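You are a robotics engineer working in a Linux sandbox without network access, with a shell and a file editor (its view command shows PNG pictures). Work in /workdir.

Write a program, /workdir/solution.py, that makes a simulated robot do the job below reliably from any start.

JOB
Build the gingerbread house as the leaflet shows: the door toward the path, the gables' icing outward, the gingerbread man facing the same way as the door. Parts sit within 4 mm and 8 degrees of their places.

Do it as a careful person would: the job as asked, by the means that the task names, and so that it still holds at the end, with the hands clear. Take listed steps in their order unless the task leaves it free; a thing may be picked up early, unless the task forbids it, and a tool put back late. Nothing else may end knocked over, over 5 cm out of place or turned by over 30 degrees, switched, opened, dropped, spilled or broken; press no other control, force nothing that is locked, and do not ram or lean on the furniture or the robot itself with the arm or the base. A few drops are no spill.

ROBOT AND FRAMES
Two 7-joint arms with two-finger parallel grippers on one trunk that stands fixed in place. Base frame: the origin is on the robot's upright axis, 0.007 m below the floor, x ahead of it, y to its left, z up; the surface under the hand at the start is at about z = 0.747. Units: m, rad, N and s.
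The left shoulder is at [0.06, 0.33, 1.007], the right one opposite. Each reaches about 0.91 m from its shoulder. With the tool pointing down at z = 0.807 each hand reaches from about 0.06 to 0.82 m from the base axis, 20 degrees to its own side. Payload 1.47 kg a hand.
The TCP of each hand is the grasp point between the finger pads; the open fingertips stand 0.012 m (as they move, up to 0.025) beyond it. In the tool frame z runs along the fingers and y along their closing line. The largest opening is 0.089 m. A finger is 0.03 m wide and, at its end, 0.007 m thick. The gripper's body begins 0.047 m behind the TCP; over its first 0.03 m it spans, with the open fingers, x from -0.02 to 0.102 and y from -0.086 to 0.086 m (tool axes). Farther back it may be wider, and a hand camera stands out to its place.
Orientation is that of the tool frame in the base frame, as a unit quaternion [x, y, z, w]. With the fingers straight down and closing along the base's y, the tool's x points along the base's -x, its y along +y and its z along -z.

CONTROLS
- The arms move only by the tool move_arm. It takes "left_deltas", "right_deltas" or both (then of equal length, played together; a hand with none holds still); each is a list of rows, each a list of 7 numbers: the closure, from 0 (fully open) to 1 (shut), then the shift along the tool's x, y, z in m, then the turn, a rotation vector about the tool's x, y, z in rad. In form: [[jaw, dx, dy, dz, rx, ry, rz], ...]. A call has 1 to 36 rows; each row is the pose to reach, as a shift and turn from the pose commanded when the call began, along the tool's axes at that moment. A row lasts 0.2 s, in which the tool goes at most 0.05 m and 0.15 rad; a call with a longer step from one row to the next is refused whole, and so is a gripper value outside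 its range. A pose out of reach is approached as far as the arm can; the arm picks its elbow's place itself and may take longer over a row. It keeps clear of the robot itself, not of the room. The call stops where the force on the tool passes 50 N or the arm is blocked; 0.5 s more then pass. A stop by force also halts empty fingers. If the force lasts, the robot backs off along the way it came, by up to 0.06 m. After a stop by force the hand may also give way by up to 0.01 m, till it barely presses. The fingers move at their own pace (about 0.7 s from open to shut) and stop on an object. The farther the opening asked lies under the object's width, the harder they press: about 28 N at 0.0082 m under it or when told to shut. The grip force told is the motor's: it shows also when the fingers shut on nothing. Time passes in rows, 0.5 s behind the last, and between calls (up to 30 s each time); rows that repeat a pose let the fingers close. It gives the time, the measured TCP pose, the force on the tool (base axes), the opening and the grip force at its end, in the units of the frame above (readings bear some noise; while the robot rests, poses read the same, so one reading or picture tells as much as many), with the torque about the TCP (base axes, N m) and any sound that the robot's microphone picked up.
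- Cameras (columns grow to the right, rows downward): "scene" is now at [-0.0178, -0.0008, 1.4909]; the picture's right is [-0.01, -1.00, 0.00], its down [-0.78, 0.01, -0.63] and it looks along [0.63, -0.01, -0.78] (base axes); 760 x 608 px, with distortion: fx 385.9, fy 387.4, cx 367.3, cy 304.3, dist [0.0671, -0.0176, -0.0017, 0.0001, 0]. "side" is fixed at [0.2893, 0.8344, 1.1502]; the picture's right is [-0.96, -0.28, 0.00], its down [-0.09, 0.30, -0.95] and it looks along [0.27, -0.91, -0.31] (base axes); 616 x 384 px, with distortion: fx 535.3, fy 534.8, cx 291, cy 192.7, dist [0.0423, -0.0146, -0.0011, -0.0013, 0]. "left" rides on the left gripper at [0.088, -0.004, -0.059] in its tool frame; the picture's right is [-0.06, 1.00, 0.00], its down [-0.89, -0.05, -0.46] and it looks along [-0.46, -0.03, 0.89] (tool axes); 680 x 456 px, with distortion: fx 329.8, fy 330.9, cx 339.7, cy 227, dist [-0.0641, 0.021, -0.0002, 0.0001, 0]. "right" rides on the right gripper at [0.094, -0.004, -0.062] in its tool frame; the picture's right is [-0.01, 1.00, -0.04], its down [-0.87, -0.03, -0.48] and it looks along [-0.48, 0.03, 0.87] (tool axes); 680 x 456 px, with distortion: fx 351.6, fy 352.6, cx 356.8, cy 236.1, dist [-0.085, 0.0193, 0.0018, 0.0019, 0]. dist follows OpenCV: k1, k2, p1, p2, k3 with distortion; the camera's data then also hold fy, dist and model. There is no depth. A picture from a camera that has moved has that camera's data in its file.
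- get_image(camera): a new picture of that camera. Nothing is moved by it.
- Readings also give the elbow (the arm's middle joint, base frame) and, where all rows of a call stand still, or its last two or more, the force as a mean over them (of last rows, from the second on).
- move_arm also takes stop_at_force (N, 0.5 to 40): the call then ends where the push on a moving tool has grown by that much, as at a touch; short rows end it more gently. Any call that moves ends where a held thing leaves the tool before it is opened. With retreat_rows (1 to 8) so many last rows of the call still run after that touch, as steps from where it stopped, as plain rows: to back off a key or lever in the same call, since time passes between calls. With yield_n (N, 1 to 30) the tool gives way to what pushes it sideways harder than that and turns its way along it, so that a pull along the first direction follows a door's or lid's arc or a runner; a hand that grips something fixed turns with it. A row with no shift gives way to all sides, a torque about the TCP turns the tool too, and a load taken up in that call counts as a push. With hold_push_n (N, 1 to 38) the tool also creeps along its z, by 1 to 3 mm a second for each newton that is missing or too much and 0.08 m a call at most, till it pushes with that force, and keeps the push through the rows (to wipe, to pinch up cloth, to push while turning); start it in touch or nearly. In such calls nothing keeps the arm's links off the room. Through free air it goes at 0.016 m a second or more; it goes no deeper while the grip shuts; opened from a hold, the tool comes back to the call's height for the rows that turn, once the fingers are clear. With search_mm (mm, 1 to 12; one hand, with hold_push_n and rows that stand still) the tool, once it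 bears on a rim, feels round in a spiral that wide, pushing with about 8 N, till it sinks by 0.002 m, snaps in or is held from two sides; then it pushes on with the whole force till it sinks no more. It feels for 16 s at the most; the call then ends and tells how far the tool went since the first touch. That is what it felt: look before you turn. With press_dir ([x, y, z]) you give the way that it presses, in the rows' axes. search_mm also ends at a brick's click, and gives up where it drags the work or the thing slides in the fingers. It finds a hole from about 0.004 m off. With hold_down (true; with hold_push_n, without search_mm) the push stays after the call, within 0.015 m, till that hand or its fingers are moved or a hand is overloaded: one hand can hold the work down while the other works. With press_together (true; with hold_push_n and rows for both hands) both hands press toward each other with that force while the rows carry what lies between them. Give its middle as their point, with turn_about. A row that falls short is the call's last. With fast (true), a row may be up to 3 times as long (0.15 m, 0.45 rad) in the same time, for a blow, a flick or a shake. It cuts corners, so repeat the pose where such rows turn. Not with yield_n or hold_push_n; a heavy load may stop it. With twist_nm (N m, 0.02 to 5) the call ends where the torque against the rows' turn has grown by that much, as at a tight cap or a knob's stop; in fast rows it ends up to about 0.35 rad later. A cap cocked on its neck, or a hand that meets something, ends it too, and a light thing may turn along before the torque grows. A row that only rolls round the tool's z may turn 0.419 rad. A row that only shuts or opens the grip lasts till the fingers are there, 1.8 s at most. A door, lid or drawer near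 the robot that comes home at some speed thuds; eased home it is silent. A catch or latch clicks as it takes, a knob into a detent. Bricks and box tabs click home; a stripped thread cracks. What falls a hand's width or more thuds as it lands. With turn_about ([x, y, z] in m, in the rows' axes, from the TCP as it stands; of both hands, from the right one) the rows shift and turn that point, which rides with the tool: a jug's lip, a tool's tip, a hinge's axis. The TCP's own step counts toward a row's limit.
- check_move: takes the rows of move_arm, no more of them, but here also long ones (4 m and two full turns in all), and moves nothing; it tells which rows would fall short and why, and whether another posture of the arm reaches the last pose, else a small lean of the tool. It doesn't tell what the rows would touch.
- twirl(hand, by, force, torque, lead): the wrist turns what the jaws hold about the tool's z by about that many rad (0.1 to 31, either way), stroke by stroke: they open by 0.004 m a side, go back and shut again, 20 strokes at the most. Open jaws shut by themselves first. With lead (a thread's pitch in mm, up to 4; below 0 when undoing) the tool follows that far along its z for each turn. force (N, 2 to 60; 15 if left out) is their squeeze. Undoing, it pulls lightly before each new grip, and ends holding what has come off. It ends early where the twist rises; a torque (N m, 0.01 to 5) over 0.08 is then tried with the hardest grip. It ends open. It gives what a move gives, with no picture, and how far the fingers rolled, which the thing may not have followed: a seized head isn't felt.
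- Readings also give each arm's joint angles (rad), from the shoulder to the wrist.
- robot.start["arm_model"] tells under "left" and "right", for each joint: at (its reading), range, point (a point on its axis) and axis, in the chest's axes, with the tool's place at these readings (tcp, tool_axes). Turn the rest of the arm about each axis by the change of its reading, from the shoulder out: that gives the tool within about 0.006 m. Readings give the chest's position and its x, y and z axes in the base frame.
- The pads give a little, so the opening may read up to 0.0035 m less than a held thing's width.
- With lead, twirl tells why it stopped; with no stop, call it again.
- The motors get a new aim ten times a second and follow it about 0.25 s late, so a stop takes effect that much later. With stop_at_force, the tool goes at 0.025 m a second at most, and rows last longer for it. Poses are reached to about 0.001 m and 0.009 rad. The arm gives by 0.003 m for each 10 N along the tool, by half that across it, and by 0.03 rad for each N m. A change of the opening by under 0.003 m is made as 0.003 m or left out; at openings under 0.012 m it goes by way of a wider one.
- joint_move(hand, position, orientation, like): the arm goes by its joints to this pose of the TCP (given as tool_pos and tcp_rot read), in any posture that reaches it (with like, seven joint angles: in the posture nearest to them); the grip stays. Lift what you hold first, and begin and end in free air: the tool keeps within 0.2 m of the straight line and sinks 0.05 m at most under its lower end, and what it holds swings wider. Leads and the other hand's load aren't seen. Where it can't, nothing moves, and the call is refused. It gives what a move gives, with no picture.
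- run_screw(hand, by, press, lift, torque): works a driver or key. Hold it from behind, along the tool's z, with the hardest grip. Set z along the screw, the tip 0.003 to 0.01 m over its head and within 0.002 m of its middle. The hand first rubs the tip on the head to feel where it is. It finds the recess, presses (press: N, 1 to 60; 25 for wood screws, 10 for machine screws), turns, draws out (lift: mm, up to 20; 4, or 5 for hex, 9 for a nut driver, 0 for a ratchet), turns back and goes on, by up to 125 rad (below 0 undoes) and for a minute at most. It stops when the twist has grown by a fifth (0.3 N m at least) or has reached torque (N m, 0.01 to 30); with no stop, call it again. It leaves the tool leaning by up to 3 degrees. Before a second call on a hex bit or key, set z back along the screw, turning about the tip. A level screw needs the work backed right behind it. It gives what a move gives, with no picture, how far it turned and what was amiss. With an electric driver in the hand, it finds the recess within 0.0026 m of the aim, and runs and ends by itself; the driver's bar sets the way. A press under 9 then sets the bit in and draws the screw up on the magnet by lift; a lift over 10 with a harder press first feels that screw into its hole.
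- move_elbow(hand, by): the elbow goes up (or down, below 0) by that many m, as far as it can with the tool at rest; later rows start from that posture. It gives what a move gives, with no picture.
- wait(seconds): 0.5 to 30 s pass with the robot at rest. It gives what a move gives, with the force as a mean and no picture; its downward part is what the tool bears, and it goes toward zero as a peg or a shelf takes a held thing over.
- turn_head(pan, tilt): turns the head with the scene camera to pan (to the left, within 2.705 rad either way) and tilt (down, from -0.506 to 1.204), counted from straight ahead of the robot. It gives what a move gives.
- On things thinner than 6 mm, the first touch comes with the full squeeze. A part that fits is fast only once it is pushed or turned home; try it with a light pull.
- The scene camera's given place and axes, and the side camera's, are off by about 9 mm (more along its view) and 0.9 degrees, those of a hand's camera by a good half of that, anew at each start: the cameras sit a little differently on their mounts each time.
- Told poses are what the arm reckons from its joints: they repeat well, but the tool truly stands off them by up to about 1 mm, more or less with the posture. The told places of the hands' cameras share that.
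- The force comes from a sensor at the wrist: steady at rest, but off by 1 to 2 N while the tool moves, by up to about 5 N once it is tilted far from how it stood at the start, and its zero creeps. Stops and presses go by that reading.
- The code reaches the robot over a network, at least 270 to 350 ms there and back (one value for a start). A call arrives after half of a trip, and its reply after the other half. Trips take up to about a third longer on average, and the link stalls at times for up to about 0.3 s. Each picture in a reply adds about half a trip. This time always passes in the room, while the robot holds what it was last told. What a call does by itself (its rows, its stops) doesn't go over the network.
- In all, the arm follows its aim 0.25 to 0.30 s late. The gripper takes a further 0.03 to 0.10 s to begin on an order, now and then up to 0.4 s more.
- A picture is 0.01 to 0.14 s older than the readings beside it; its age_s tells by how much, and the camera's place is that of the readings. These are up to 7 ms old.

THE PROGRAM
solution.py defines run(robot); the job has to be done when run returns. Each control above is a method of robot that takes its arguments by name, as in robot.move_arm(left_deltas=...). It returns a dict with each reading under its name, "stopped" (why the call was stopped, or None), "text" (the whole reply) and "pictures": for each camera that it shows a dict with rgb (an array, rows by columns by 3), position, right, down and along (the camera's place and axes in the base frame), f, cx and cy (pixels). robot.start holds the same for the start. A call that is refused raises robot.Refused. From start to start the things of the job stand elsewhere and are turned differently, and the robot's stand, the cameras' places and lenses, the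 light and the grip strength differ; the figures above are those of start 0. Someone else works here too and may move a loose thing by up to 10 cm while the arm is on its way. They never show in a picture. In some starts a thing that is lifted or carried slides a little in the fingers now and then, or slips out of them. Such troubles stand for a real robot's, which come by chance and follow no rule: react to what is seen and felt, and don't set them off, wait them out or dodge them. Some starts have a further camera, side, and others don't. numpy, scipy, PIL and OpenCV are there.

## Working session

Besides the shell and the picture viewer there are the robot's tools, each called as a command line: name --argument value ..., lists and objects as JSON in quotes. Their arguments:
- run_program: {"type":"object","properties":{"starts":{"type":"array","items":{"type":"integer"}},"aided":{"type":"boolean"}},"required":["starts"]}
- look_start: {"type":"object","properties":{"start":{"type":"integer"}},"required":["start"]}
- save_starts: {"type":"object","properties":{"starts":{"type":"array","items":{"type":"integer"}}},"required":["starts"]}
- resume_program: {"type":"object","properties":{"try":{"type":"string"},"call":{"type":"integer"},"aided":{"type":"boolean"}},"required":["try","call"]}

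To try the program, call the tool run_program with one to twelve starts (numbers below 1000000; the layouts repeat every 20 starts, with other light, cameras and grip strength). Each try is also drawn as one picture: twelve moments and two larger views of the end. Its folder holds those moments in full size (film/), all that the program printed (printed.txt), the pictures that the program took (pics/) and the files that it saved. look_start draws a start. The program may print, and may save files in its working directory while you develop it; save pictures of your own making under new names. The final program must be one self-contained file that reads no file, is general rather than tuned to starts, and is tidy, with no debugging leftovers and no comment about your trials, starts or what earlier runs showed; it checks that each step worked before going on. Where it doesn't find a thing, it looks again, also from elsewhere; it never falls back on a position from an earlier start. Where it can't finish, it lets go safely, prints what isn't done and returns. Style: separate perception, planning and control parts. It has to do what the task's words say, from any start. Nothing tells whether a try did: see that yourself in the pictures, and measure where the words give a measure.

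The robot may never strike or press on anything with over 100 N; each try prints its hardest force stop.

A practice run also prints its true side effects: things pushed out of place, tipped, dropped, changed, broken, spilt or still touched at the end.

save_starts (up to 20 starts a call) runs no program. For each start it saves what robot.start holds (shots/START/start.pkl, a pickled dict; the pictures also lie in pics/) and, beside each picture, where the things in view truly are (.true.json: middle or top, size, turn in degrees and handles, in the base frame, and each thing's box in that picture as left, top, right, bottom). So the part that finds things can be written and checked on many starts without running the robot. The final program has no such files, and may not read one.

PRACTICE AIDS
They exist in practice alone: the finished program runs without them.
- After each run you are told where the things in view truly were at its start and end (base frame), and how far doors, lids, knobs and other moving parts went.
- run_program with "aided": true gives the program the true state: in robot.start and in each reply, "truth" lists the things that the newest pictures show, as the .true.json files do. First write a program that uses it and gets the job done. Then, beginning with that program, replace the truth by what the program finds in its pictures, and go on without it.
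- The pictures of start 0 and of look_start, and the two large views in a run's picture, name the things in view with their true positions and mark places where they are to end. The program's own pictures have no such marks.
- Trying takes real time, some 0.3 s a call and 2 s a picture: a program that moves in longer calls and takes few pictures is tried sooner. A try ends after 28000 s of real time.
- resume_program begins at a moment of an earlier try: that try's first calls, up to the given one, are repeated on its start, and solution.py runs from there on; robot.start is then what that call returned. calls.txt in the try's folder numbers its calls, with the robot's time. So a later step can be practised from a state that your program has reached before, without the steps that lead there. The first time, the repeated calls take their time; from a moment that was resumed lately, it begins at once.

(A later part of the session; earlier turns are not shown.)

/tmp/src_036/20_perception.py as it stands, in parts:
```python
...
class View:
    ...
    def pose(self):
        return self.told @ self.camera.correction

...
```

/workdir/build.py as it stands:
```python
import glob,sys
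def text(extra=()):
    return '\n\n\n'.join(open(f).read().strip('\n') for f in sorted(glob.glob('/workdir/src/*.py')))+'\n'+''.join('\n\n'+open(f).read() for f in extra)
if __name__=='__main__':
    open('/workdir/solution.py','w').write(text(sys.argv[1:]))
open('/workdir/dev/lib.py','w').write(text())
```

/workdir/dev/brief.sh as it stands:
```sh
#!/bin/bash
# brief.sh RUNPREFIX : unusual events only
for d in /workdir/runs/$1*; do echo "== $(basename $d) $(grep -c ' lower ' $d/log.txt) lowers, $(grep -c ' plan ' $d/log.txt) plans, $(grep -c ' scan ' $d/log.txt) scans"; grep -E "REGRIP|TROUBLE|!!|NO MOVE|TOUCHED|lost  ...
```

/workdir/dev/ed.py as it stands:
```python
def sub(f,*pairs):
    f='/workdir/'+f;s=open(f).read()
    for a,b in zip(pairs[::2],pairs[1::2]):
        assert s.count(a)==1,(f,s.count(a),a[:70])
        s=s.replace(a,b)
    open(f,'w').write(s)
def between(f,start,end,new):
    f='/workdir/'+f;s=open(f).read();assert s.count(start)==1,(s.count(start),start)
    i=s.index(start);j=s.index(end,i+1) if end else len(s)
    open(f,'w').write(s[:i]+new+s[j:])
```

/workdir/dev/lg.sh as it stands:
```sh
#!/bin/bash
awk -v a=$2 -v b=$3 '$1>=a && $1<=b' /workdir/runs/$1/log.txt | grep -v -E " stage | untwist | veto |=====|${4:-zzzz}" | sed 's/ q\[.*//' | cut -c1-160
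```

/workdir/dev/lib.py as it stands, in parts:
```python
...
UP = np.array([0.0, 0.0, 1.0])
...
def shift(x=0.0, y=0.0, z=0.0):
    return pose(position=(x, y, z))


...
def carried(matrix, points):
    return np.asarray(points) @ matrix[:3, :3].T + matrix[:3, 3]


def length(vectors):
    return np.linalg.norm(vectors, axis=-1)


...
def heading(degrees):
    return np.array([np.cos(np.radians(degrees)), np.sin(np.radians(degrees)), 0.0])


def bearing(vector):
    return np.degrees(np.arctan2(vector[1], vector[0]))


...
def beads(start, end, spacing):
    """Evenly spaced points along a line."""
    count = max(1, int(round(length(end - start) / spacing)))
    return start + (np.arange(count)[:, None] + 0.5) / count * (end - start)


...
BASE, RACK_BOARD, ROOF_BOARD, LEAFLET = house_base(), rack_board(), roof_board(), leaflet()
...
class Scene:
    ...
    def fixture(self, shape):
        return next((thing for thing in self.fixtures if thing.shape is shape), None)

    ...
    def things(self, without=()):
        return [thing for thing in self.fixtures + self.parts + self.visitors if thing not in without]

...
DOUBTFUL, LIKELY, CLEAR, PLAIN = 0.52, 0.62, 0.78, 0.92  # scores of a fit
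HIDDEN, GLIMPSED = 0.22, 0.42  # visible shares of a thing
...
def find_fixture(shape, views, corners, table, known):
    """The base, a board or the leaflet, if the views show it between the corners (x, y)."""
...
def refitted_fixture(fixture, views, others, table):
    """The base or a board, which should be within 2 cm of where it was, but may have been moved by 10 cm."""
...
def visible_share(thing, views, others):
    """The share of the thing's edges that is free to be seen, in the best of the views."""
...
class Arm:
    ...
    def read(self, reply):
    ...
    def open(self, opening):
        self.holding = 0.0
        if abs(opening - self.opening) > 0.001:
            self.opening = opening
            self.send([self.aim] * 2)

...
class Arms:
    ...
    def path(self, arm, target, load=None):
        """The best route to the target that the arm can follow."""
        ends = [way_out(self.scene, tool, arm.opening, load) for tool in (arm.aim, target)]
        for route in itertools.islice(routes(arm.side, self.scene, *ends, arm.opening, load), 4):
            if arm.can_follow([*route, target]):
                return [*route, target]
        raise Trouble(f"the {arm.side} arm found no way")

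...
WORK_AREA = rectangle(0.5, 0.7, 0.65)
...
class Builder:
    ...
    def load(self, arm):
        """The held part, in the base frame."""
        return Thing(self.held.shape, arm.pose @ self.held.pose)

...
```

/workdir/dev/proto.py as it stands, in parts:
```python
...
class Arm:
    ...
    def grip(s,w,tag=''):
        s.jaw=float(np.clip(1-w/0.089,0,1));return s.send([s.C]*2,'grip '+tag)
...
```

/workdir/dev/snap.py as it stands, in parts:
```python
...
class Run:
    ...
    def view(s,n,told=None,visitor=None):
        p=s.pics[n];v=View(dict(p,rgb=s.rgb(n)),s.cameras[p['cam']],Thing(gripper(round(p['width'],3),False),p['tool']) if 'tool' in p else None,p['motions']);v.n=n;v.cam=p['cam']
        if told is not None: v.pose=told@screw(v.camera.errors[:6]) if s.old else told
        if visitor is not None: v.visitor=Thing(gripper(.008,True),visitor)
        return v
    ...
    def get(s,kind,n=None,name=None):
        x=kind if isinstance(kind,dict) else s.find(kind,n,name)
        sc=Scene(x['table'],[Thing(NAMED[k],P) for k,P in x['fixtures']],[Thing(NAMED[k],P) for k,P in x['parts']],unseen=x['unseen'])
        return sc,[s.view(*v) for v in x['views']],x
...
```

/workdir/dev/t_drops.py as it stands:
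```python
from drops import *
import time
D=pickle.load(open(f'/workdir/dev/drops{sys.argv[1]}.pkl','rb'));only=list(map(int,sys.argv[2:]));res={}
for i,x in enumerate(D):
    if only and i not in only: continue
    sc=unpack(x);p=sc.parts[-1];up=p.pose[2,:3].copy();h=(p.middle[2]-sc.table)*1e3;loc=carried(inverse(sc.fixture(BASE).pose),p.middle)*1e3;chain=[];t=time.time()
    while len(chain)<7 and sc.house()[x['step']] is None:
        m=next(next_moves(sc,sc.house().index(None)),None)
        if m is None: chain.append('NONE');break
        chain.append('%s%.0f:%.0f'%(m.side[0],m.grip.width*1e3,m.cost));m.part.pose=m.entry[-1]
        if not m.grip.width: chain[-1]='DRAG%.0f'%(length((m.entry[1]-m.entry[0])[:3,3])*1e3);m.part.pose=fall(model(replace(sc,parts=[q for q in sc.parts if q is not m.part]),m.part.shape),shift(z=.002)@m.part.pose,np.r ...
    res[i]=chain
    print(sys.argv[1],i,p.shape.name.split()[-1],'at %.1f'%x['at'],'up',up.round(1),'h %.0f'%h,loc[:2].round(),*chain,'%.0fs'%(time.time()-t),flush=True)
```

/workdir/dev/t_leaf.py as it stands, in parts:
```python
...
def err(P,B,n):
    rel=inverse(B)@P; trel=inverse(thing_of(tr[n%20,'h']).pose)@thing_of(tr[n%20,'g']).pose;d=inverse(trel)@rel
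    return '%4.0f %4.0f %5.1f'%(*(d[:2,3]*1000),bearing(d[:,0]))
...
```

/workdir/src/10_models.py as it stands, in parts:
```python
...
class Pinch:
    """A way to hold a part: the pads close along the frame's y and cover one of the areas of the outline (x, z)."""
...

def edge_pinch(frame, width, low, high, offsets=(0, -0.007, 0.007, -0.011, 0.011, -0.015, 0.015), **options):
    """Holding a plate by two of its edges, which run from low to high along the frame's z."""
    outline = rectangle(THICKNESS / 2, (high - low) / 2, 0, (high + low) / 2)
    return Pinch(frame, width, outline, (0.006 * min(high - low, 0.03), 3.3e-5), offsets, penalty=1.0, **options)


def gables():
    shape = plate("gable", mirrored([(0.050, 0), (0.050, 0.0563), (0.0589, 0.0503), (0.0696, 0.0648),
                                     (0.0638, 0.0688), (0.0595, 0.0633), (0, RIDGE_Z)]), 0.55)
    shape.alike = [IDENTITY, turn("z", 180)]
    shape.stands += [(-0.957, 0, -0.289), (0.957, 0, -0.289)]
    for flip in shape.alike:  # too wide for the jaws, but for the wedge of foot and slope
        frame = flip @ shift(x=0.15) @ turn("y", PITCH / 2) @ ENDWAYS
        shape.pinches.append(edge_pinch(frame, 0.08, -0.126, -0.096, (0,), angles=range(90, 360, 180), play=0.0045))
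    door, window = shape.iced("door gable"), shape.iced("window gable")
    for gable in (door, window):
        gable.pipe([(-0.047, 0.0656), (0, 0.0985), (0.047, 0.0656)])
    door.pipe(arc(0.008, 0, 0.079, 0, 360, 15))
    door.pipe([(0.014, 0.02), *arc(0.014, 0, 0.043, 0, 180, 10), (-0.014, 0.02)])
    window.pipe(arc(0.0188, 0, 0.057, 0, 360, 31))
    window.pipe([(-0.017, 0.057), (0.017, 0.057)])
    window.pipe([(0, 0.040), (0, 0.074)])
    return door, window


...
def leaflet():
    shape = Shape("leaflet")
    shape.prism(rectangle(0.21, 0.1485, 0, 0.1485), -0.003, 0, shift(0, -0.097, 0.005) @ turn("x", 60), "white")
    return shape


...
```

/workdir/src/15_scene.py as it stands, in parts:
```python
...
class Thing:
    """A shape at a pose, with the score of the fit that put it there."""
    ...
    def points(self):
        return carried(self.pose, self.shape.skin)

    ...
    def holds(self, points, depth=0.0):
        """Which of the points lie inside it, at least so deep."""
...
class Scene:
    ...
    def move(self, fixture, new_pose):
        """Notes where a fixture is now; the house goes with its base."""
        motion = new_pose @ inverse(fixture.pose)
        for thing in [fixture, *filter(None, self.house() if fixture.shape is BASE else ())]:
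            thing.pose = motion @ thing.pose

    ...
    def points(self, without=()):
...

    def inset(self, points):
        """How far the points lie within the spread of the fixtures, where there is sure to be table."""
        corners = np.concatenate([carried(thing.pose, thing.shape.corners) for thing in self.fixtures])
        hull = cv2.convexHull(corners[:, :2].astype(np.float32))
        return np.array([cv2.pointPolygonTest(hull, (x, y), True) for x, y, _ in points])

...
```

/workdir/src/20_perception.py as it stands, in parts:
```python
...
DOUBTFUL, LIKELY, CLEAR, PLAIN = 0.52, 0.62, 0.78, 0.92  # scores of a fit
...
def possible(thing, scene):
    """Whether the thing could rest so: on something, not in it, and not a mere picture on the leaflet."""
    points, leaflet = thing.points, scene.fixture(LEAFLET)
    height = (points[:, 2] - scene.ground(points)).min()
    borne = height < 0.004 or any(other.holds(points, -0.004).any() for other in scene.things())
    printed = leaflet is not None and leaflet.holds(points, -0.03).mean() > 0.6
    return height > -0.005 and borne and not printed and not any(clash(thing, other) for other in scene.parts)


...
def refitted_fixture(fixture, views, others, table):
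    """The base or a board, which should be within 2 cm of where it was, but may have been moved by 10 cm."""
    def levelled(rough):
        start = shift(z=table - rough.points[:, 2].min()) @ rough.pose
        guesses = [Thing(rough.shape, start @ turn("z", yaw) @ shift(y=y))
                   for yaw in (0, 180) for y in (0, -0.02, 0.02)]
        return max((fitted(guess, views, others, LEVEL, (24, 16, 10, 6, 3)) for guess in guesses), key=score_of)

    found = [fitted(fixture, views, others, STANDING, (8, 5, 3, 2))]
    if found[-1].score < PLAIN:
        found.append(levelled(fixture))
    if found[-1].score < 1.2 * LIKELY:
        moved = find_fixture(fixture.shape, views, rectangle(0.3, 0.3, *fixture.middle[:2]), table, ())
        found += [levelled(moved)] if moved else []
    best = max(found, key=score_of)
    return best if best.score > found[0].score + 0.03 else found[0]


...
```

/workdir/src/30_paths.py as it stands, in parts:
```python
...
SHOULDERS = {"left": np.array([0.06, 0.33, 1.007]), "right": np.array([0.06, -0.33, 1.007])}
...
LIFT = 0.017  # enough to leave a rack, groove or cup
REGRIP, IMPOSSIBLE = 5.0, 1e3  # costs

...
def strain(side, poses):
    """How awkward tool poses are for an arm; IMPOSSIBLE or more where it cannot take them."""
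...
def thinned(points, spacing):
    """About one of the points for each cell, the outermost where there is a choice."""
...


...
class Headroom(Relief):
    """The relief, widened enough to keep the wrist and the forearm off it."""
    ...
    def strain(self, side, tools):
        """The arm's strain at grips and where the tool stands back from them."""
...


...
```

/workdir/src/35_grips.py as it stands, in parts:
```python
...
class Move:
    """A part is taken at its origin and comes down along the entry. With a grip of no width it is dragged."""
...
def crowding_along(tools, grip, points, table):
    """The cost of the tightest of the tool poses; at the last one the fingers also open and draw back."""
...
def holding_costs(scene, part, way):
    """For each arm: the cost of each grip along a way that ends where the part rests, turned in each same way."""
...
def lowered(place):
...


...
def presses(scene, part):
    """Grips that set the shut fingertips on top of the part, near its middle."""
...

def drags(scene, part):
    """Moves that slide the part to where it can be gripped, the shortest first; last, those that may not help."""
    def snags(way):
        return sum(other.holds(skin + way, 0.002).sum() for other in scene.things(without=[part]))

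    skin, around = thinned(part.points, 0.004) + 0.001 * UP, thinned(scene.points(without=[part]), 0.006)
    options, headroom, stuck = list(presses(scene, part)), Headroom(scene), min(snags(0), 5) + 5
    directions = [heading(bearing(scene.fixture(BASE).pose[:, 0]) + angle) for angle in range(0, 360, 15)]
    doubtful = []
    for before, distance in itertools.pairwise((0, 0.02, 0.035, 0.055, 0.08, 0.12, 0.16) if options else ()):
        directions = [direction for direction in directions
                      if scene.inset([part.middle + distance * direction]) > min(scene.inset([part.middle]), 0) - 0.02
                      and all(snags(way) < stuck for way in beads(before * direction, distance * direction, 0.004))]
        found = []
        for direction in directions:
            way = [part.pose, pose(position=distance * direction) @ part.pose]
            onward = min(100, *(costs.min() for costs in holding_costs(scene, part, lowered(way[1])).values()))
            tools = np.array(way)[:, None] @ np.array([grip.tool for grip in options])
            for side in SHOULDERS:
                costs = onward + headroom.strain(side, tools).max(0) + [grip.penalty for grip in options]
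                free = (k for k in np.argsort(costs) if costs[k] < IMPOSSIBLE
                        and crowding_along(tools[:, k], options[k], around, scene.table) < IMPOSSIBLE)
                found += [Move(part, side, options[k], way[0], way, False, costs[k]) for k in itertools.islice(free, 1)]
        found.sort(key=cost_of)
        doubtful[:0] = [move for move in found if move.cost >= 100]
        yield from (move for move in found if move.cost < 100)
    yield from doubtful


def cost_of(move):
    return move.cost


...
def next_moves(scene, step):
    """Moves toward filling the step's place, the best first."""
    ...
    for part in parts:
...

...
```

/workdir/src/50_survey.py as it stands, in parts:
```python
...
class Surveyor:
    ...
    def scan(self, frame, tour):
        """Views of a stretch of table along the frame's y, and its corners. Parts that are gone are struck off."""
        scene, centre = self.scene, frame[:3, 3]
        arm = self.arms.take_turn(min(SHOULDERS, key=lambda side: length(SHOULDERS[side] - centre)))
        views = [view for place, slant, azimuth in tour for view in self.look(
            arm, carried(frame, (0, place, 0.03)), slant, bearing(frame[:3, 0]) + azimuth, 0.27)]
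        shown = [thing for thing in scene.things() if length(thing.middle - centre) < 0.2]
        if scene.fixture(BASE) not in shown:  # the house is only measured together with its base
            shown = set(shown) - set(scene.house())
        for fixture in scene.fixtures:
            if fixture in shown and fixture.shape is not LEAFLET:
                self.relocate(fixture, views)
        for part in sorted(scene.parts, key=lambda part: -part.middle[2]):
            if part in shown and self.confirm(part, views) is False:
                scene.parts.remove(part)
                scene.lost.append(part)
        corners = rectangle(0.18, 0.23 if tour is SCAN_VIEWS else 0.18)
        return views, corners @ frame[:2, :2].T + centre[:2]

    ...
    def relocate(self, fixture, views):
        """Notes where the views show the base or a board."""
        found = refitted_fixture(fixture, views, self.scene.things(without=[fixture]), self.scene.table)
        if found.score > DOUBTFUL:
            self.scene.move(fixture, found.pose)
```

```bash
cd /workdir && cat dev/ed.py && cat > dev/t_leaf2.py <<'E'
exec(open('/workdir/dev/t_leaf.py').read().split('for name in sys.argv')[0])
for name in sys.argv[1:]:
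    r=Run(name);n=int(name.split('start')[1]);P=None;out=name
    for x in [s for s in r.snaps if s['kind']=='scan'][:8]:
        sc,sv,_=r.get(x);L=sc.fixture(LEAFLET);B=sc.fixture(BASE).pose
        if P is None:
            hv=r.view(min(k for k,p in r.pics.items() if p['cam']=='scene'))
            out+=' head %.2f'%find_fixture(LEAFLET,[hv],WORK_AREA,.745,[]).score
        else: L.pose=P
        others=sc.things(without=[L]);sh=visible_share(L,sv,others);P=L.pose
        if sh>HIDDEN:
            f=refitted_fixture(L,sv,others,sc.table);e=err(f.pose,B,n)
            out+=' | %.2f'%f.score+(' ['+e+']' if max(abs(float(v)) for v in e.split())>8 else '')
            if f.score>DOUBTFUL: P=f.pose
        else: out+=' | -'
    print(out,flush=True)
E
ls -d runs/043_* runs/039_* runs/040_* | xargs -n1 basename | xargs -P2 -n 17 python3 dev/t_leaf2.py
```

```text
def sub(f,*pairs):
    f='/workdir/'+f;s=open(f).read()
    for a,b in zip(pairs[::2],pairs[1::2]):
        assert s.count(a)==1,(f,s.count(a),a[:70])
        s=s.replace(a,b)
    open(f,'w').write(s)
def between(f,start,end,new):
    f='/workdir/'+f;s=open(f).read();assert s.count(start)==1,(s.count(start),start)
    i=s.index(start);j=s.index(end,i+1) if end else len(s)
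    open(f,'w').write(s[:i]+new+s[j:])
040_start208 head 1.13 | 1.26 | 1.31 | 1.05 | 1.11 | 1.17 | 1.24 | 1.63 | 1.61
039_start100 head 0.90 | 0.86 [  -0   11  -2.1] | 1.15 | 1.19 | 0.94 | 0.96 | 0.98 | 1.19
039_start104 head 0.89 | 1.12 | 1.29 | 1.00
040_start209 head 1.05 | 0.96 | 1.27 | 0.92 | 0.94 | 0.97 | 1.05 | 1.28 | 1.26
039_start110 head 1.42 | 1.22 | 1.16 | 0.92
039_start87 head 1.45 | 1.19 | 1.23 | 0.94
040_start217 head 1.50 | 1.13 | 1.25 | 1.08 | 1.48 | 1.50 | 1.43 | 1.67
039_start91 head 0.89 | 1.00 | 1.38 | 0.93
040_start219 head 1.57 | 1.25 | 1.14 | 1.39 | 1.43 | 1.27 | 1.52 | 1.49 | 1.11
039_start92 head 1.59 | 1.04 | 1.14 | 1.27
040_start220 head 1.43 | 1.05 | 1.10 | 0.93 | 1.48 | 1.46 | 1.54 | 1.49
039_start93 head 1.03 | 0.91 | 1.55 | 1.31 | 1.49
043_start111 head 0.99 | 1.03 | 1.01 | 1.25 | 1.21 | 1.37 | 1.51
039_start94 head 1.29 | 0.99 | 0.95 | 1.31 | 1.59
043_start112 head 1.50 | 1.01 | 1.26 | 1.06
039_start95 head 1.55 | 1.06 | 1.15 | 1.17 | 1.28 | 1.17 | 1.46 | 1.29
043_start113 head 1.36 | 1.21 | 1.23 | 1.39 | 0.95
039_start96 head 1.51 | 0.96 | 1.21 | 1.14 | 1.28
043_start114 head 1.50 | 0.96 | 0.93 | 1.27 | 0.96
043_start115 head 1.00 | 1.13 | 1.10 | 0.98
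039_start97 head 1.35 | 1.11 | 0.97 | 1.37 | 1.61
043_start116 head 1.59 | 0.85 | 1.29 | 0.94
039_start98 head 0.92 | 0.99 [   0   11  -1.2] | 1.06 | 0.99 | 1.42
043_start117 head 1.43 | 1.02 | 1.16 | 0.98 | 1.18
040_start201 head 1.54 | 1.06 | 1.14 | 1.32 | 1.48 | 1.58 | - | 1.43 | 1.37
043_start118 head 1.51 | 1.01 | 1.28 | 1.44
043_start119 head 1.59 | 1.03 | 1.22 | 1.12
040_start202 head 1.58 | 1.18 | 1.08 | 1.35 | 1.53 | 1.54 | 1.46 | 1.58 | 1.49
043_start120 head 1.50 | 1.09 | 1.19 | 1.15 | 1.57 | 1.48 | 1.49
040_start203 head 1.51 | 1.09 | 1.14 | 1.35 | 1.47 | 1.60 | 1.50 | 1.53 | 1.49
040_start205 head 1.40 | 1.04 | 1.14 | 1.60 | 1.53 | 1.58 | 1.48 | 1.55 | 1.50
043_start121 head 0.90 | 1.23 | 0.99 | 0.99 | 0.85 | 1.17 | 1.10
040_start206 head 1.46 | 1.42 | 0.96 | 1.11 | 1.35 | 1.36 | 1.30 | 1.65 | 1.34
043_start122 head 1.38 | 1.10 | 1.08 | 1.00 | 1.33 [  14   39  -9.9] | 1.47 [  15   39  -9.8] | 1.22 [  14   39  -9.8] | 1.52 [  14   39  -9.8] | 1.30 [  14   39  -9.9]
```

```bash
cd /workdir && python3 - <<'E'
import sys;sys.path.insert(0,'dev')
from ed import *
sub('src/50_survey.py',
'''            if fixture in shown and fixture.shape is not LEAFLET:
''','''            if visible_share(fixture, views, ()) > HIDDEN if fixture.shape is LEAFLET else fixture in shown:
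''')
sub('src/20_perception.py',
'''    printed = leaflet is not None and leaflet.holds(points, -0.03).mean() > 0.6
''','''    printed = leaflet is not None and thing.score < CLEAR and leaflet.holds(points, -0.02).mean() > 0.6
''',
'''"""The base or a board, which should''','''"""A fixture, which should''')
sub('src/50_survey.py','''"""Notes where the views show the base or a board."""''','''"""Notes where the views show the base, a board or the leaflet."""''')
sub('src/15_scene.py',
'''    def inset(self, points):
        """How far the points lie within the spread of the fixtures, where there is sure to be table."""
        corners = np.concatenate([carried(thing.pose, thing.shape.corners) for thing in self.fixtures])
''','''    def inset(self, points, sideways=0.0):
        """How far the points lie within the spread of the fixtures, widened along the table: there is table there."""
        corners = np.concatenate([carried(shift(y=y) @ thing.pose, thing.shape.corners)
                                  for thing in self.fixtures for y in (-sideways, sideways)])
''')
sub('src/10_models.py',
'''        shape.pinches.append(edge_pinch(frame, 0.08, -0.126, -0.096, (0,), angles=range(90, 360, 180), play=0.0045))
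''','''        shape.pinches.append(replace(edge_pinch(frame, 0.08, -0.126, -0.096), areas=(1.8e-4, 1.5e-4), offsets=(0,),
                                     angles=range(90, 360, 180), play=0.0045))
''',
'''def edge_pinch(frame, width, low, high, offsets=(0, -0.007, 0.007, -0.011, 0.011, -0.015, 0.015), **options):
''','''def edge_pinch(frame, width, low, high):
''',
'''    return Pinch(frame, width, outline, (0.006 * min(high - low, 0.03), 3.3e-5), offsets, penalty=1.0, **options)
''','''    return Pinch(frame, width, outline, (0.006 * min(high - low, 0.03), 3.3e-5),
                 (0, -0.007, 0.007, -0.011, 0.011, -0.015, 0.015), penalty=1.0)
''')
between('src/35_grips.py','def drags(scene, part):','def cost_of(move):','''def slides(scene, part):
    """For each distance in turn: the ways that the part can slide so far and meet nothing more than it does now."""
    def snags(way):
        return np.array([other.holds(skin + way, -0.004 if other.shape is LEAFLET else 0.002).sum()
                         for other in scene.things(without=[part])])

    def on_table(way):
        before, after = scene.inset([part.middle, part.middle + way], sideways=0.09)
        return after > min(before, 0) - 0.01

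    skin = part.points + 0.0025 * UP
    directions = [heading(bearing(scene.fixture(BASE).pose[:, 0]) + angle) for angle in range(0, 360, 15)]
    stuck = 1.2 * snags(0) + 12
    for last, distance in itertools.pairwise((0, 0.02, 0.035, 0.055, 0.08, 0.12, 0.16)):
        directions = [direction for direction in directions if on_table(distance * direction)
                      and all((snags(way) < stuck).all() for way in beads(last * direction, distance * direction, 0.004))]
        yield [distance * direction for direction in directions]


def drags(scene, part):
    """Moves that slide the part to where it can be gripped, the shortest first; else to more room, near an arm."""
    around = thinned(scene.points(without=[part]), 0.006)
    options, headroom, things, doubtful = list(presses(scene, part)), Headroom(scene), KDTree(around), []
    for ways in slides(scene, part) if options else ():
        found = []
        for end in (Thing(part.shape, pose(position=way) @ part.pose) for way in ways):
            onward = min(costs.min() for costs in holding_costs(scene, part, lowered(end.pose)).values())
            if onward >= IMPOSSIBLE:
                reach = min(length(end.middle - shoulder) for shoulder in SHOULDERS.values())
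                onward = DETOUR + 100 * (reach - 3 * things.query(thinned(end.points, 0.01))[0].clip(0, 0.05).mean())
            entry = [part.pose, end.pose]
            tools = np.array(entry)[:, None] @ np.array([grip.tool for grip in options])
            for side in SHOULDERS:
                costs = onward + headroom.strain(side, tools).max(0) + [grip.penalty for grip in options]
                free = (k for k in np.argsort(costs) if costs[k] < IMPOSSIBLE
                        and crowding_along(tools[:, k], options[k], around, scene.table) < IMPOSSIBLE)
                found += [Move(part, side, options[k], part.pose, entry, False, costs[k])
                          for k in itertools.islice(free, 1)]
        doubtful += [move for move in found if move.cost >= DETOUR]
        yield from sorted((move for move in found if move.cost < DETOUR), key=cost_of)
    yield from sorted(doubtful, key=cost_of)


''')
sub('src/30_paths.py','REGRIP, IMPOSSIBLE = 5.0, 1e3  # costs','REGRIP, DETOUR, IMPOSSIBLE = 5.0, 100.0, 1e3  # costs')
E
grep -n "edge_pinch(" src/*.py; python3 build.py dev/trace.py && cat > /tmp/t5.py <<'E'
import sys;sys.path.insert(0,'/workdir/dev')
from snap import *
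import time
r=Run('043_start122')
for n in (175,212,243,275):
    sc,views,x=r.get('scan',n)
    L=sc.fixture(LEAFLET);P=refitted_fixture(L,views,sc.things(without=[L]),sc.table).pose
    sc,views,x=r.get('plan',n);sc.fixture(LEAFLET).pose=P
    t=time.time()
    for m in itertools.islice(next_moves(sc,1),4):
        print(n,m.side,m.grip.width,m.part.middle*1000,carried(m.entry[-1],m.part.shape.middle)*1000,'%.1f'%m.cost,'%.0fs'%(time.time()-t))
E
python3 /tmp/t5.py
```

```text
src/10_models.py:144:def edge_pinch(frame, width, low, high):
src/10_models.py:158:        shape.pinches.append(replace(edge_pinch(frame, 0.08, -0.126, -0.096), areas=(1.8e-4, 1.5e-4), offsets=(0,),
src/10_models.py:177:    shape.pinches.append(edge_pinch(shift(z=0.034) @ ENDWAYS, 0.068, -0.044, 0.044))
src/10_models.py:190:    shape.pinches += [edge_pinch(SIDEWAYS, 0.048, 0.037, 0.045), edge_pinch(SIDEWAYS, 0.028, 0.002, 0.012),
src/10_models.py:191:                      edge_pinch(shift(z=0.034) @ ENDWAYS, 0.068, -0.004, 0.004)]
src/10_models.py:204:    shape.pinches += [edge_pinch(SIDEWAYS, 0.040, 0.033, 0.041), edge_pinch(SIDEWAYS, 0.028, 0.002, 0.014),
src/10_models.py:205:                      edge_pinch(shift(z=0.037) @ ENDWAYS, 0.074, -0.004, 0.004)]
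src/10_models.py:223:    shape.pinches += [edge_pinch(core @ SIDEWAYS @ turn("y", 90), 0.071, -0.062, 0.062),
src/10_models.py:260:                     edge_pinch(shift(z=0.0275) @ ENDWAYS, 0.055, -0.005, 0.005, play=0.008)]Traceback (most recent call last):
  File "/tmp/t5.py", line 2, in <module>
    from snap import *
  File "/workdir/dev/snap.py", line 1, in <module>
    from data import *
  File "/workdir/dev/data.py", line 10, in <module>
    from lib import *
  File "/workdir/dev/lib.py", line 480, in <module>
    SIDE_WALL, ROOF_PANEL, CHIMNEY, MAN, TREE, STICK = side_wall(), roof_panel(), chimney(), man(), tree(), stick()
                                                                                                            ~~~~~^^
  File "/workdir/dev/lib.py", line 385, in stick
    edge_pinch(shift(z=0.0275) @ ENDWAYS, 0.055, -0.005, 0.005, play=0.008)]
    ~~~~~~~~~~^^^^^^^^^^^^^^^^^^^^^^^^^^^^^^^^^^^^^^^^^^^^^^^^^^^^^^^^^^^^^
TypeError: edge_pinch() got an unexpected keyword argument 'play'
```

```bash
cd /workdir && python3 - <<'E'
import sys;sys.path.insert(0,'dev')
from ed import *
sub('src/10_models.py',
'''        shape.pinches.append(replace(edge_pinch(frame, 0.08, -0.126, -0.096), areas=(1.8e-4, 1.5e-4), offsets=(0,),
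                                     angles=range(90, 360, 180), play=0.0045))
''','''        shape.pinches.append(edge_pinch(frame, 0.08, -0.126, -0.096, areas=(1.8e-4, 1.5e-4), offsets=(0,),
                                        angles=range(90, 360, 180), play=0.0045))
''',
'''def edge_pinch(frame, width, low, high):
''','''def edge_pinch(frame, width, low, high, **options):
''',
'''    return Pinch(frame, width, outline, (0.006 * min(high - low, 0.03), 3.3e-5),
                 (0, -0.007, 0.007, -0.011, 0.011, -0.015, 0.015), penalty=1.0)
''','''    areas, offsets = (0.006 * min(high - low, 0.03), 3.3e-5), (0, -0.007, 0.007, -0.011, 0.011, -0.015, 0.015)
    return replace(Pinch(frame, width, outline, areas, offsets, penalty=1.0), **options)
''')
E
python3 build.py dev/trace.py && python3 /tmp/t5.py
```

```text
175 left 0 [760.65 208.49 771.28] [758.04 243.39 771.28] 166.9 6s
175 left 0 [760.65 208.49 771.28] [759.16 228.43 771.28] 167.5 6s
212 left 0 [809.71 228.91 750.04] [803.09 247.79 750.04] 3.0 7s
212 left 0 [809.71 228.91 750.04] [798.43 245.43 750.04] 3.1 7s
212 left 0 [809.71 228.91 750.04] [805.55 283.76 750.04] 3.0 8s
212 left 0 [809.71 228.91 750.04] [803.67 308.69 750.04] 3.0 8s
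243 left 0 [807.67 254.98 750.08] [801.05 273.85 750.08] 3.0 6s
243 left 0 [807.67 254.98 750.08] [799.01 236.95 750.08] 3.1 6s
243 left 0 [807.67 254.98 750.08] [806.16 274.92 750.08] 3.2 6s
243 left 0 [807.67 254.98 750.08] [805.03 289.88 750.08] 3.1 7s
275 left 0 [785.36 327.23 753.65] [745.63 440.46 753.65] 159.4 11s
275 left 0 [785.36 327.23 753.65] [758.88 402.72 753.65] 161.5 11s
275 left 0 [785.36 327.23 753.65] [779.32 407.   753.65] 162.4 11s
275 left 0 [785.36 327.23 753.65] [767.15 379.13 753.65] 162.8 11s
```

```bash
cd /workdir && python3 - <<'E'
import sys;sys.path.insert(0,'dev')
from ed import *
between('src/35_grips.py','''    skin = part.points + 0.0025 * UP''','def drags(','''    skin = part.points + 0.0025 * UP
    stuck = 1.2 * snags(0) + 12
    ways = [heading(angle) for angle in range(0, 360, 15)]
    ways += [sign * fixture.pose[:3, axis] for fixture in scene.fixtures for axis in (0, 1) for sign in (-1, 1)]
    for last, distance in itertools.pairwise((0, 0.02, 0.035, 0.055, 0.08, 0.12, 0.16)):
        ways = [way for way in ways if on_table(distance * way)
                and all((snags(step) < stuck).all() for step in beads(last * way, distance * way, 0.004))]
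        yield [distance * way for way in ways]


''')
E
python3 build.py dev/trace.py && python3 /tmp/t5.py | awk 'NR%4<3 && NR%4>0'; head -12 dev/drops.py; python3 -c "
import pickle
for k in (0,1):
    D=pickle.load(open(f'/workdir/dev/drops{k}.pkl','rb'));print(len(D),set(x['run'] for x in D))"
```

```text
175 left 0 [760.65 208.49 771.28] [760.65 288.49 771.28] 165.3 6s
175 left 0 [760.65 208.49 771.28] [760.65 263.49 771.28] 166.3 6s
212 left 0 [809.71 228.91 750.04] [799.71 246.24 750.04] 2.9 8s
212 left 0 [809.71 228.91 750.04] [804.53 248.23 750.04] 3.1 8s
243 left 0 [807.67 254.98 750.08] [802.5  274.3  750.08] 3.0 7s
243 left 0 [807.67 254.98 750.08] [797.67 237.66 750.08] 3.1 7s
275 left 0 [785.36 327.23 753.65] [745.36 396.51 753.65] 1.9 13s
275 left 0 [785.36 327.23 753.65] [725.36 431.15 753.65] 1.3 14s
"""Offline: drops parts along recorded carries, with my own shape models, and saves the resting poses."""
from snap import *
import mujoco
from scipy.spatial import HalfspaceIntersection
from scipy.optimize import linprog
def verts(planes):
    A,b=planes[:,:3],planes[:,3]
    r=linprog([0,0,0,-1],np.c_[A,np.ones(len(A))],b,bounds=[(None,None)]*3+[(0,None)])
    if r.x[3]<1e-4: return None
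    return HalfspaceIntersection(np.c_[A,-b],r.x[:3]).intersections
def real_base():
    s=Shape('b');s.prism(rectangle(.125,.1),-SLAB,0);s.prism(rectangle(.0411,.0433,0,RIDGE_Y),0,.0106)
132 {'027_start3', '027_start9', '027_start6'}
132 {'027_start2', '027_start0', '027_start4'}
```

```bash
cd /workdir/dev && export OMP_NUM_THREADS=1 OPENBLAS_NUM_THREADS=1 && ( (python3 t_drops.py 0 > /tmp/d0.txt 2>&1; python3 drops.py 2 039_start110 036_start82 043_start119 >/dev/null 2>&1; python3 t_drops.py 2 > /tmp/d2.txt 2>&1) & (python3 t_drops.py 1 > /tmp/d1.txt 2>&1; python3 drops.py 3 036_start90 036_start88 039_start97 > /dev/null 2>&1; python3 t_drops.py 3 > /tmp/d3.txt 2>&1); wait ); wc -l /tmp/d?.txt
```

```text
Still running in the background as job /tmp/bash_jobs.1000/fdc34dd25cad (pid 25375).
```

```bash
wc -l /tmp/d?.txt; cat /tmp/d?.txt | grep -E "NONE|DRAG.*DRAG" | cut -c1-150; sleep 500; wc -l /tmp/d?.txt
```

```text
  132 /tmp/d0.txt
  129 /tmp/d1.txt
  261 total
0 13 wall at 0.8 up [0.  1.  0.3] h 14 [-165.   26.] DRAG20 DRAG160 DRAG55 r68:15 r8:4 62s
0 56 wall at 0.8 up [0.1 1.  0.1] h 14 [-161.    2.] DRAG20 DRAG160 r68:14 l8:2 40s
1 0 gable at 0.5 up [0.1 1.  0. ] h 9 [  89. -164.] DRAG20 DRAG20 DRAG20 DRAG20 DRAG20 l80:21 l8:1 54s
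1 35 tree at 0.5 up [-0.9  0.  -0.4] h 19 [-31. 171.] DRAG20 DRAG20 DRAG20 DRAG20 l8:11 r8:1 154s
1 51 gable at 0.1 up [-0.   1.  -0.2] h 14 [-242.   57.] DRAG35 DRAG120 l80:19 r8:1 28s
1 88 gable at 0.5 up [-0.  -0.9  0.4] h 25 [-111.  -16.] DRAG20 DRAG20 r80:20 r8:1 27s
  132 /tmp/d0.txt
  132 /tmp/d1.txt
   81 /tmp/d2.txt
   40 /tmp/d3.txt
  385 total
```

```bash
sleep 200; wc -l /tmp/d?.txt; cat /tmp/d[23].txt | grep -E "NONE|DRAG.*DRAG" | cut -c1-150; grep -c DRAG /tmp/d?.txt
```

```text
  132 /tmp/d0.txt
  132 /tmp/d1.txt
  132 /tmp/d2.txt
  127 /tmp/d3.txt
  523 total
2 3 gable at 0.3 up [0.3 0.6 0.8] h 57 [-189.   39.] DRAG20 DRAG20 l80:19 r8:1 28s
2 90 gable at 0.4 up [ 0.1  1.  -0.1] h 15 [-176. -151.] DRAG20 DRAG20 DRAG20 l80:20 l8:1 32s
3 3 gable at 0.2 up [ 0.2 -1.  -0.1] h 20 [-196.  -20.] DRAG20 DRAG20 l80:19 l8:1 21s
3 46 gable at 0.1 up [-0.  -1.  -0.3] h 19 [123. 281.] DRAG20 DRAG20 l80:20 r8:3 18s
3 47 gable at 0.2 up [-0.1 -1.  -0.3] h 17 [149. 225.] DRAG20 DRAG20 l80:20 r8:3 20s
3 89 gable at 0.5 up [ 0.1 -1.   0.1] h 20 [-92. 139.] DRAG20 DRAG20 r80:20 l8:1 22s
3 93 gable at 0.2 up [-0.  -1.  -0.1] h 9 [ 72. 245.] DRAG20 DRAG20 DRAG20 l80:22 r8:5 21s
3 121 tree at 0.2 up [-0.9  0.  -0.4] h 19 [-167.   84.] DRAG20 DRAG20 DRAG20 r74:16 r40:6 127s
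/tmp/d0.txt:4
/tmp/d1.txt:6
/tmp/d2.txt:6
/tmp/d3.txt:11
```

```bash
cd /workdir; sleep 60; python3 dev/lint.py; python3 dev/resume.py 043_start122 175 && python3 -c "import solution"
```

```text
unknown attrs {'check_move', 'get_image', 'Refused', 'turn_head', 'joint_move', 'move_arm'}
unknown names set()
unused {'_', 'run'}
long []
my call 174 of kind move_arm time 343.6
```

```bash
cd /workdir && cat dev/resume.py | head -30; grep -n -E "34[0-9]\.[0-9]" runs/043_start122/calls.txt | head -6 | cut -c1-120
```

```text
"""python3 dev/resume.py RUN N [extras]: builds a dev solution that starts from the plan snapshot at call N."""
import sys,pickle,base64,zlib,subprocess
run,n=sys.argv[1],int(sys.argv[2]);r=pickle.load(open(f'/workdir/runs/{run}/rec.pkl','rb'))
x=next(s for s in r['snaps'] if s['kind']=='plan' and s['n']==n)
call=max(c[0] for c in r['rec'] if c[0]<=n and c[1] in('move_arm','joint_move'))
L=lambda a:None if a is None else a.tolist()
state=dict(table=float(x['table']),fixtures=[(k,L(P)) for k,P in x['fixtures']],parts=[(k,L(P)) for k,P in x['parts']],cams={k:[L(a) for a in v] for k,v in r['cams'].items()})
open('/tmp/state_extra.py','w').write('_STATE=%r\n'%state+'''
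_N={s.name:s for s in (BASE,RACK_BOARD,ROOF_BOARD,LEAFLET,*(s for s,_ in STEPS))}
def _init(s,robot,scene,arms):
    s.robot,s.scene,s.arms=robot,scene,arms
    s.head_camera=Camera()
    for k,a in arms.both.items():
        m,e,w=_STATE['cams'][k];a.camera=Camera(np.array(m),np.array(e),np.float32(w));a.read(robot.start);a.aim=a.pose
    scene.table,scene.unseen=_STATE['table'],0.0
    scene.fixtures=[Thing(_N[k],np.array(P)) for k,P in _STATE['fixtures']];scene.parts=[Thing(_N[k],np.array(P)) for k,P in _STATE['parts']]
    for a in arms.both.values(): a.opening=round(a.width,3)
def _arm(s,robot,side): s.robot,s.side,s.model,s.holding=robot,side,robot.start['arm_model'][side],0.0
Arm.__init__=_arm;Surveyor.__init__=_init;Surveyor.find_fixtures=lambda s:None;Arm.unwind=lambda s:None
@_wrap(Surveyor,'search')
def _(f,s,near=None):
    if near is not None: f(s,near)
''')
subprocess.run(['python3','/workdir/build.py','/workdir/dev/trace.py','/tmp/state_extra.py',*sys.argv[3:]])
calls=[c for c in r['rec'] if c[0]<=call]
print('my call',call,'of kind',calls[-1][1],'time',calls[-1][3]['time'])
173:173 340.6 s move_arm
174:174 343.6 s move_arm
175:175 343.9 s get_image
539:539 1342.0 s move_arm
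540:540 1342.5 s get_image
```

resume_program --try "043_start122" --call 174

```text
start 122: the program ran to its end; ended at 1801 s after 682 calls; force stops 0; side effects: none; picture: runs/044_start122/film.png
truly, at the start (base frame, m): house base middle [0.646, 0.046, 0.759], turned -101.0 degrees; door gable middle [0.607, 0.282, 0.808], turned 81.0 degrees; window gable middle [0.693, 0.278, 0.808], turned 88.0 degrees; side wall middle [0.516, 0.284, 0.79], turned 88.0 degrees; roof panel middle [0.497, -0.177, 0.769], turned 60.0 degrees; side wall middle [0.57, 0.283, 0.79], turned 88.0 degrees; roof panel middle [0.645, -0.217, 0.769], turned 70.0 degrees; gingerbread chimney middle [0.446, -0.232, 0.776], turned 60.0 degrees; gingerbread tree middle [0.465, 0.328, 0.793], turned 88.0 degrees; gingerbread man middle [0.462, 0.244, 0.79], turned 88.0 degrees; peppermint stick middle [0.556, -0.246, 0.783], turned -109.0 degrees; peppermint stick middle [0.606, -0.279, 0.783], turned 56.0 degrees; gingerbread board middle [0.578, 0.282, 0.757], turned -92.0 degrees; roof board middle [0.567, -0.215, 0.758], turned -112.0 degrees
truly, at the end (base frame, m): house base middle [0.646, 0.046, 0.759], turned -101.0 degrees; door gable middle [0.627, 0.049, 0.809], turned -101.0 degrees; window gable middle [0.724, 0.031, 0.809], turned 79.0 degrees; side wall middle [0.685, 0.086, 0.791], turned -11.0 degrees; roof panel middle [0.684, 0.077, 0.852], turned 79.0 degrees; side wall middle [0.668, -0.005, 0.791], turned -11.0 degrees; roof panel middle [0.669, 0.003, 0.852], turned 79.0 degrees; gingerbread chimney middle [0.676, 0.041, 0.883], turned -101.0 degrees; gingerbread tree middle [0.634, 0.143, 0.794], turned 80.0 degrees; gingerbread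 man middle [0.599, -0.039, 0.791], turned -100.0 degrees; peppermint stick middle [0.582, 0.096, 0.784], turned -75.0 degrees; peppermint stick middle [0.568, 0.025, 0.784], turned 141.0 degrees
window gable: the left arm was held up
roof panel: the part slipped out of the fingers
tree: the part slipped out of the fingers
peppermint stick: the part slipped out of the fingers
The gingerbread house is built.
```

```bash
cd /workdir; dev/brief.sh 044; dev/lg.sh 044_start122 0 110 'refit (door|side|roof)' | cut -c1-150 | head -30; python3 dev/gap.py 043
```

```text
== 044_start122 11 lowers, 16 plans, 6 scans
3 348 plan left window gable w0 pen0.0 cost 162.0 tilt 18>18  REGRIP
8 375 TROUBLE the left arm was held up
34 412 scan [760.7 208.5 746.5] 8 lost ['window gable']
35 412 plan left window gable w0 pen0.0 cost 1.8 tilt 18>18  REGRIP
68 524 scan [768.9 338.8 746.5] 8 lost ['window gable']
69 524 plan left window gable w80 pen1.0 cost 23.6 tilt 1>90  REGRIP
248 982 TROUBLE the part slipped out of the fingers
   x3
549 1690 TROUBLE the right arm found no way
   x24
3 348 plan left window gable w0 pen0.0 cost 162.0 tilt 18>18 from [760.7 208.5 771.3] REGRIP [719.4 371.9 749. ] 12s
8 375 TROUBLE the left arm was held up
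34 412 fixture house base 8 1.27 [ 0. 0.1 -0.1][ 0. -0. 0.]
34 412 fixture rack board 8 1.31 [ 0. -0.3 -0.2][-0. -0. 0.1]
34 412 fixture leaflet 8 1.41 [-1.7 20.4 3.2][ 0. 0. -2.9]
34 412 refit window gable 8 0.34 [0.2 0.6 0.2][0.4 1.5 0.7] tilt 65.2
34 412 scan [760.7 208.5 746.5] 8 lost ['window gable']
34 412 found window gable [764.4 218.9 753.4] up [0.01, 1.0, 0.07] 0.64 0.64 0.00
35 412 plan left window gable w0 pen0.0 cost 1.8 tilt 18>18 from [764.4 218.9 753.4] REGRIP [716.6 341. 749.7] 29s
68 524 fixture rack board 8 1.27 [-0.1 -0.1 -0. ][-0. 0. 0.]
68 524 fixture leaflet 8 1.31 [-0.2 1.2 0.3][ 0. 0. -0.4]
68 524 refit window gable 8 0.16 [-0.1 0.4 -1.3][0.1 0.2 0. ] tilt 86.0
68 524 scan [768.9 338.8 746.5] 8 lost ['window gable']
68 524 found window gable [767.8 336.9 750.5] up [-0.0, 1.0, -0.01] 0.89 0.89 0.00
69 524 plan left window gable w80 pen1.0 cost 23.6 tilt 1>90 from [767.8 336.9 750.5] REGRIP [822.2 302.2 794.4] 26s
73 560 refit window gable 1 0.97 [ 0.6 -0.1 -0.5][-0.3 0. 0.2] tilt 90.3
75 562 refit window gable 1 1.05 [ 0.1 -0.1 0.2][-0.3 0.3 0.1] tilt 90.0
77 568 close True 0.0781 7.0
81 585 carry ok [799.7 307.5 883.4]
85 591 hand 2 0.89 [-0.1 0.9 -0.3][ 0.5 0.9 -0.4] tilt 72.5
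89 597 hand 2 0.93 [-0. -0.1 -0.2][ 0.1 -0. 0. ] tilt 73.5
91 605 lower 0.9 err [ 1. -0. -0.1][-0.2 0.1 -0. ]
99 621 base True sh 0.90 1.24 [ 0.1 -0.5 0. ][-0. -0. -0.1]
99 621 refit window gable 2 0.96 [ 1. -0.5 -0.1][0.1 0.3 0.5] tilt 72.9
99 621 icing False 0.0 [0.0, -47.3, 0.0, -54.9]
100 621 plan left window gable w8 pen0.5 cost 3.4 tilt 28>45 from [775.5 284.6 810.5] 2s
104 627 refit window gable 1 1.14 [ 0. -0.4 -0. ][-0.2 -0.1 -0.4] tilt 73.0
106 630 refit window gable 1 1.08 [ 0. -0.2 -0.1][ 0.1 -0.1 -0.1] tilt 73.1
108 635 close True 0.0077 22.4
tart111 [(25, 428, 'r', '13/16', 100), (34, 228, 'l', '1/7', 34)] mid: []
tart112 [(37, 224, 'l', '1/7', 37), (38, 221, 'l', '13/15', 100)] mid: []
tart113 [(34, 508, 'l', '1/15', 34), (41, 413, 'l', '4/6', 42)] mid: []
tart114 [(33, 149, 'r', '13/15', 100), (33, 153, 'l', '1/6', 33)] mid: []
tart115 [(38, 225, 'l', '13/15', 100), (38, 228, 'l', '1/7', 38)] mid: []
tart116 [(40, 232, 'l', '1/7', 40), (41, 229, 'l', '13/15', 100)] mid: []
tart117 [(34, 230, 'l', '1/15', 34), (35, 223, 'r', '15/17', 100)] mid: []
tart118 [(33, 204, 'l', '1/21', 33), (34, 199, 'r', '11/15', 35)] mid: [(35, 277, 'l', '3/18', 44)]
tart119 [(37, 393, 'l', '6/8', 63), (37, 396, 'l', '1/3', 37)] mid: []
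tart120 [(37, 296, 'r', '5/7', 47), (40, 286, 'l', '17/19', 100)] mid: [(52, 224, 'l', '10/15', 72)]
tart121 [(39, 156, 'r', '15/17', 100), (39, 160, 'l', '2/6', 39)] mid: []
tart122 [(65, 117, 'r', '17/19', 100), (65, 121, 'l', '1/6', 65)] mid: []
```

View /workdir/runs/044_start122/film.png

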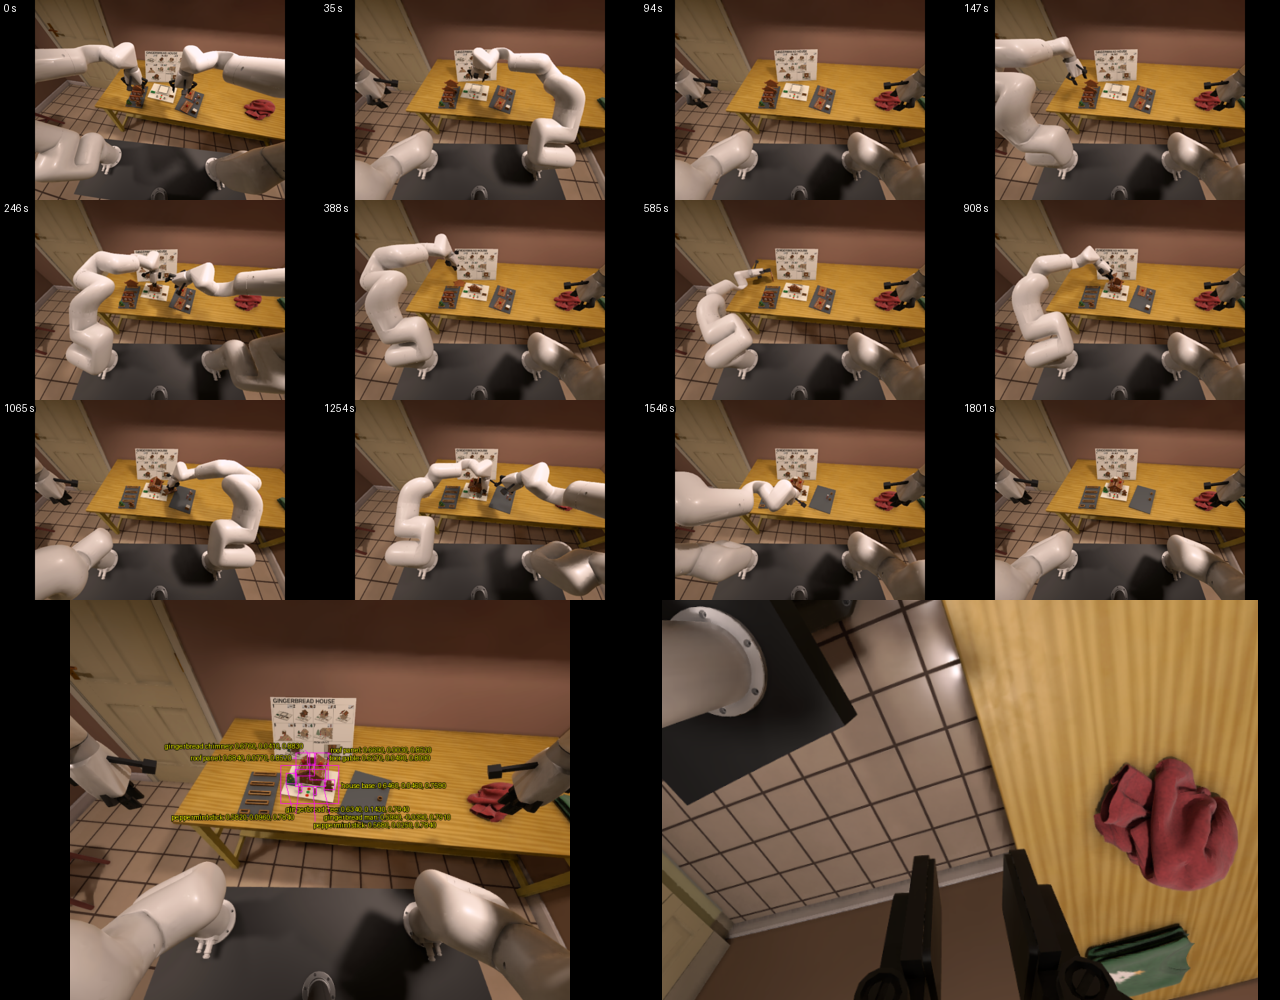

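```bash
cd /workdir && python3 build.py dev/trace.py && python3 dev/lint.py && python3 -c "import solution" && grep -c "_STATE" solution.py; df -h /workdir | tail -1
```

```text
unknown attrs {'check_move', 'Refused', 'joint_move', 'move_arm', 'turn_head', 'get_image'}
unknown names set()
unused {'_', 'run'}
long []
0
/dev/vda        252G   24G   58G  30% /
```

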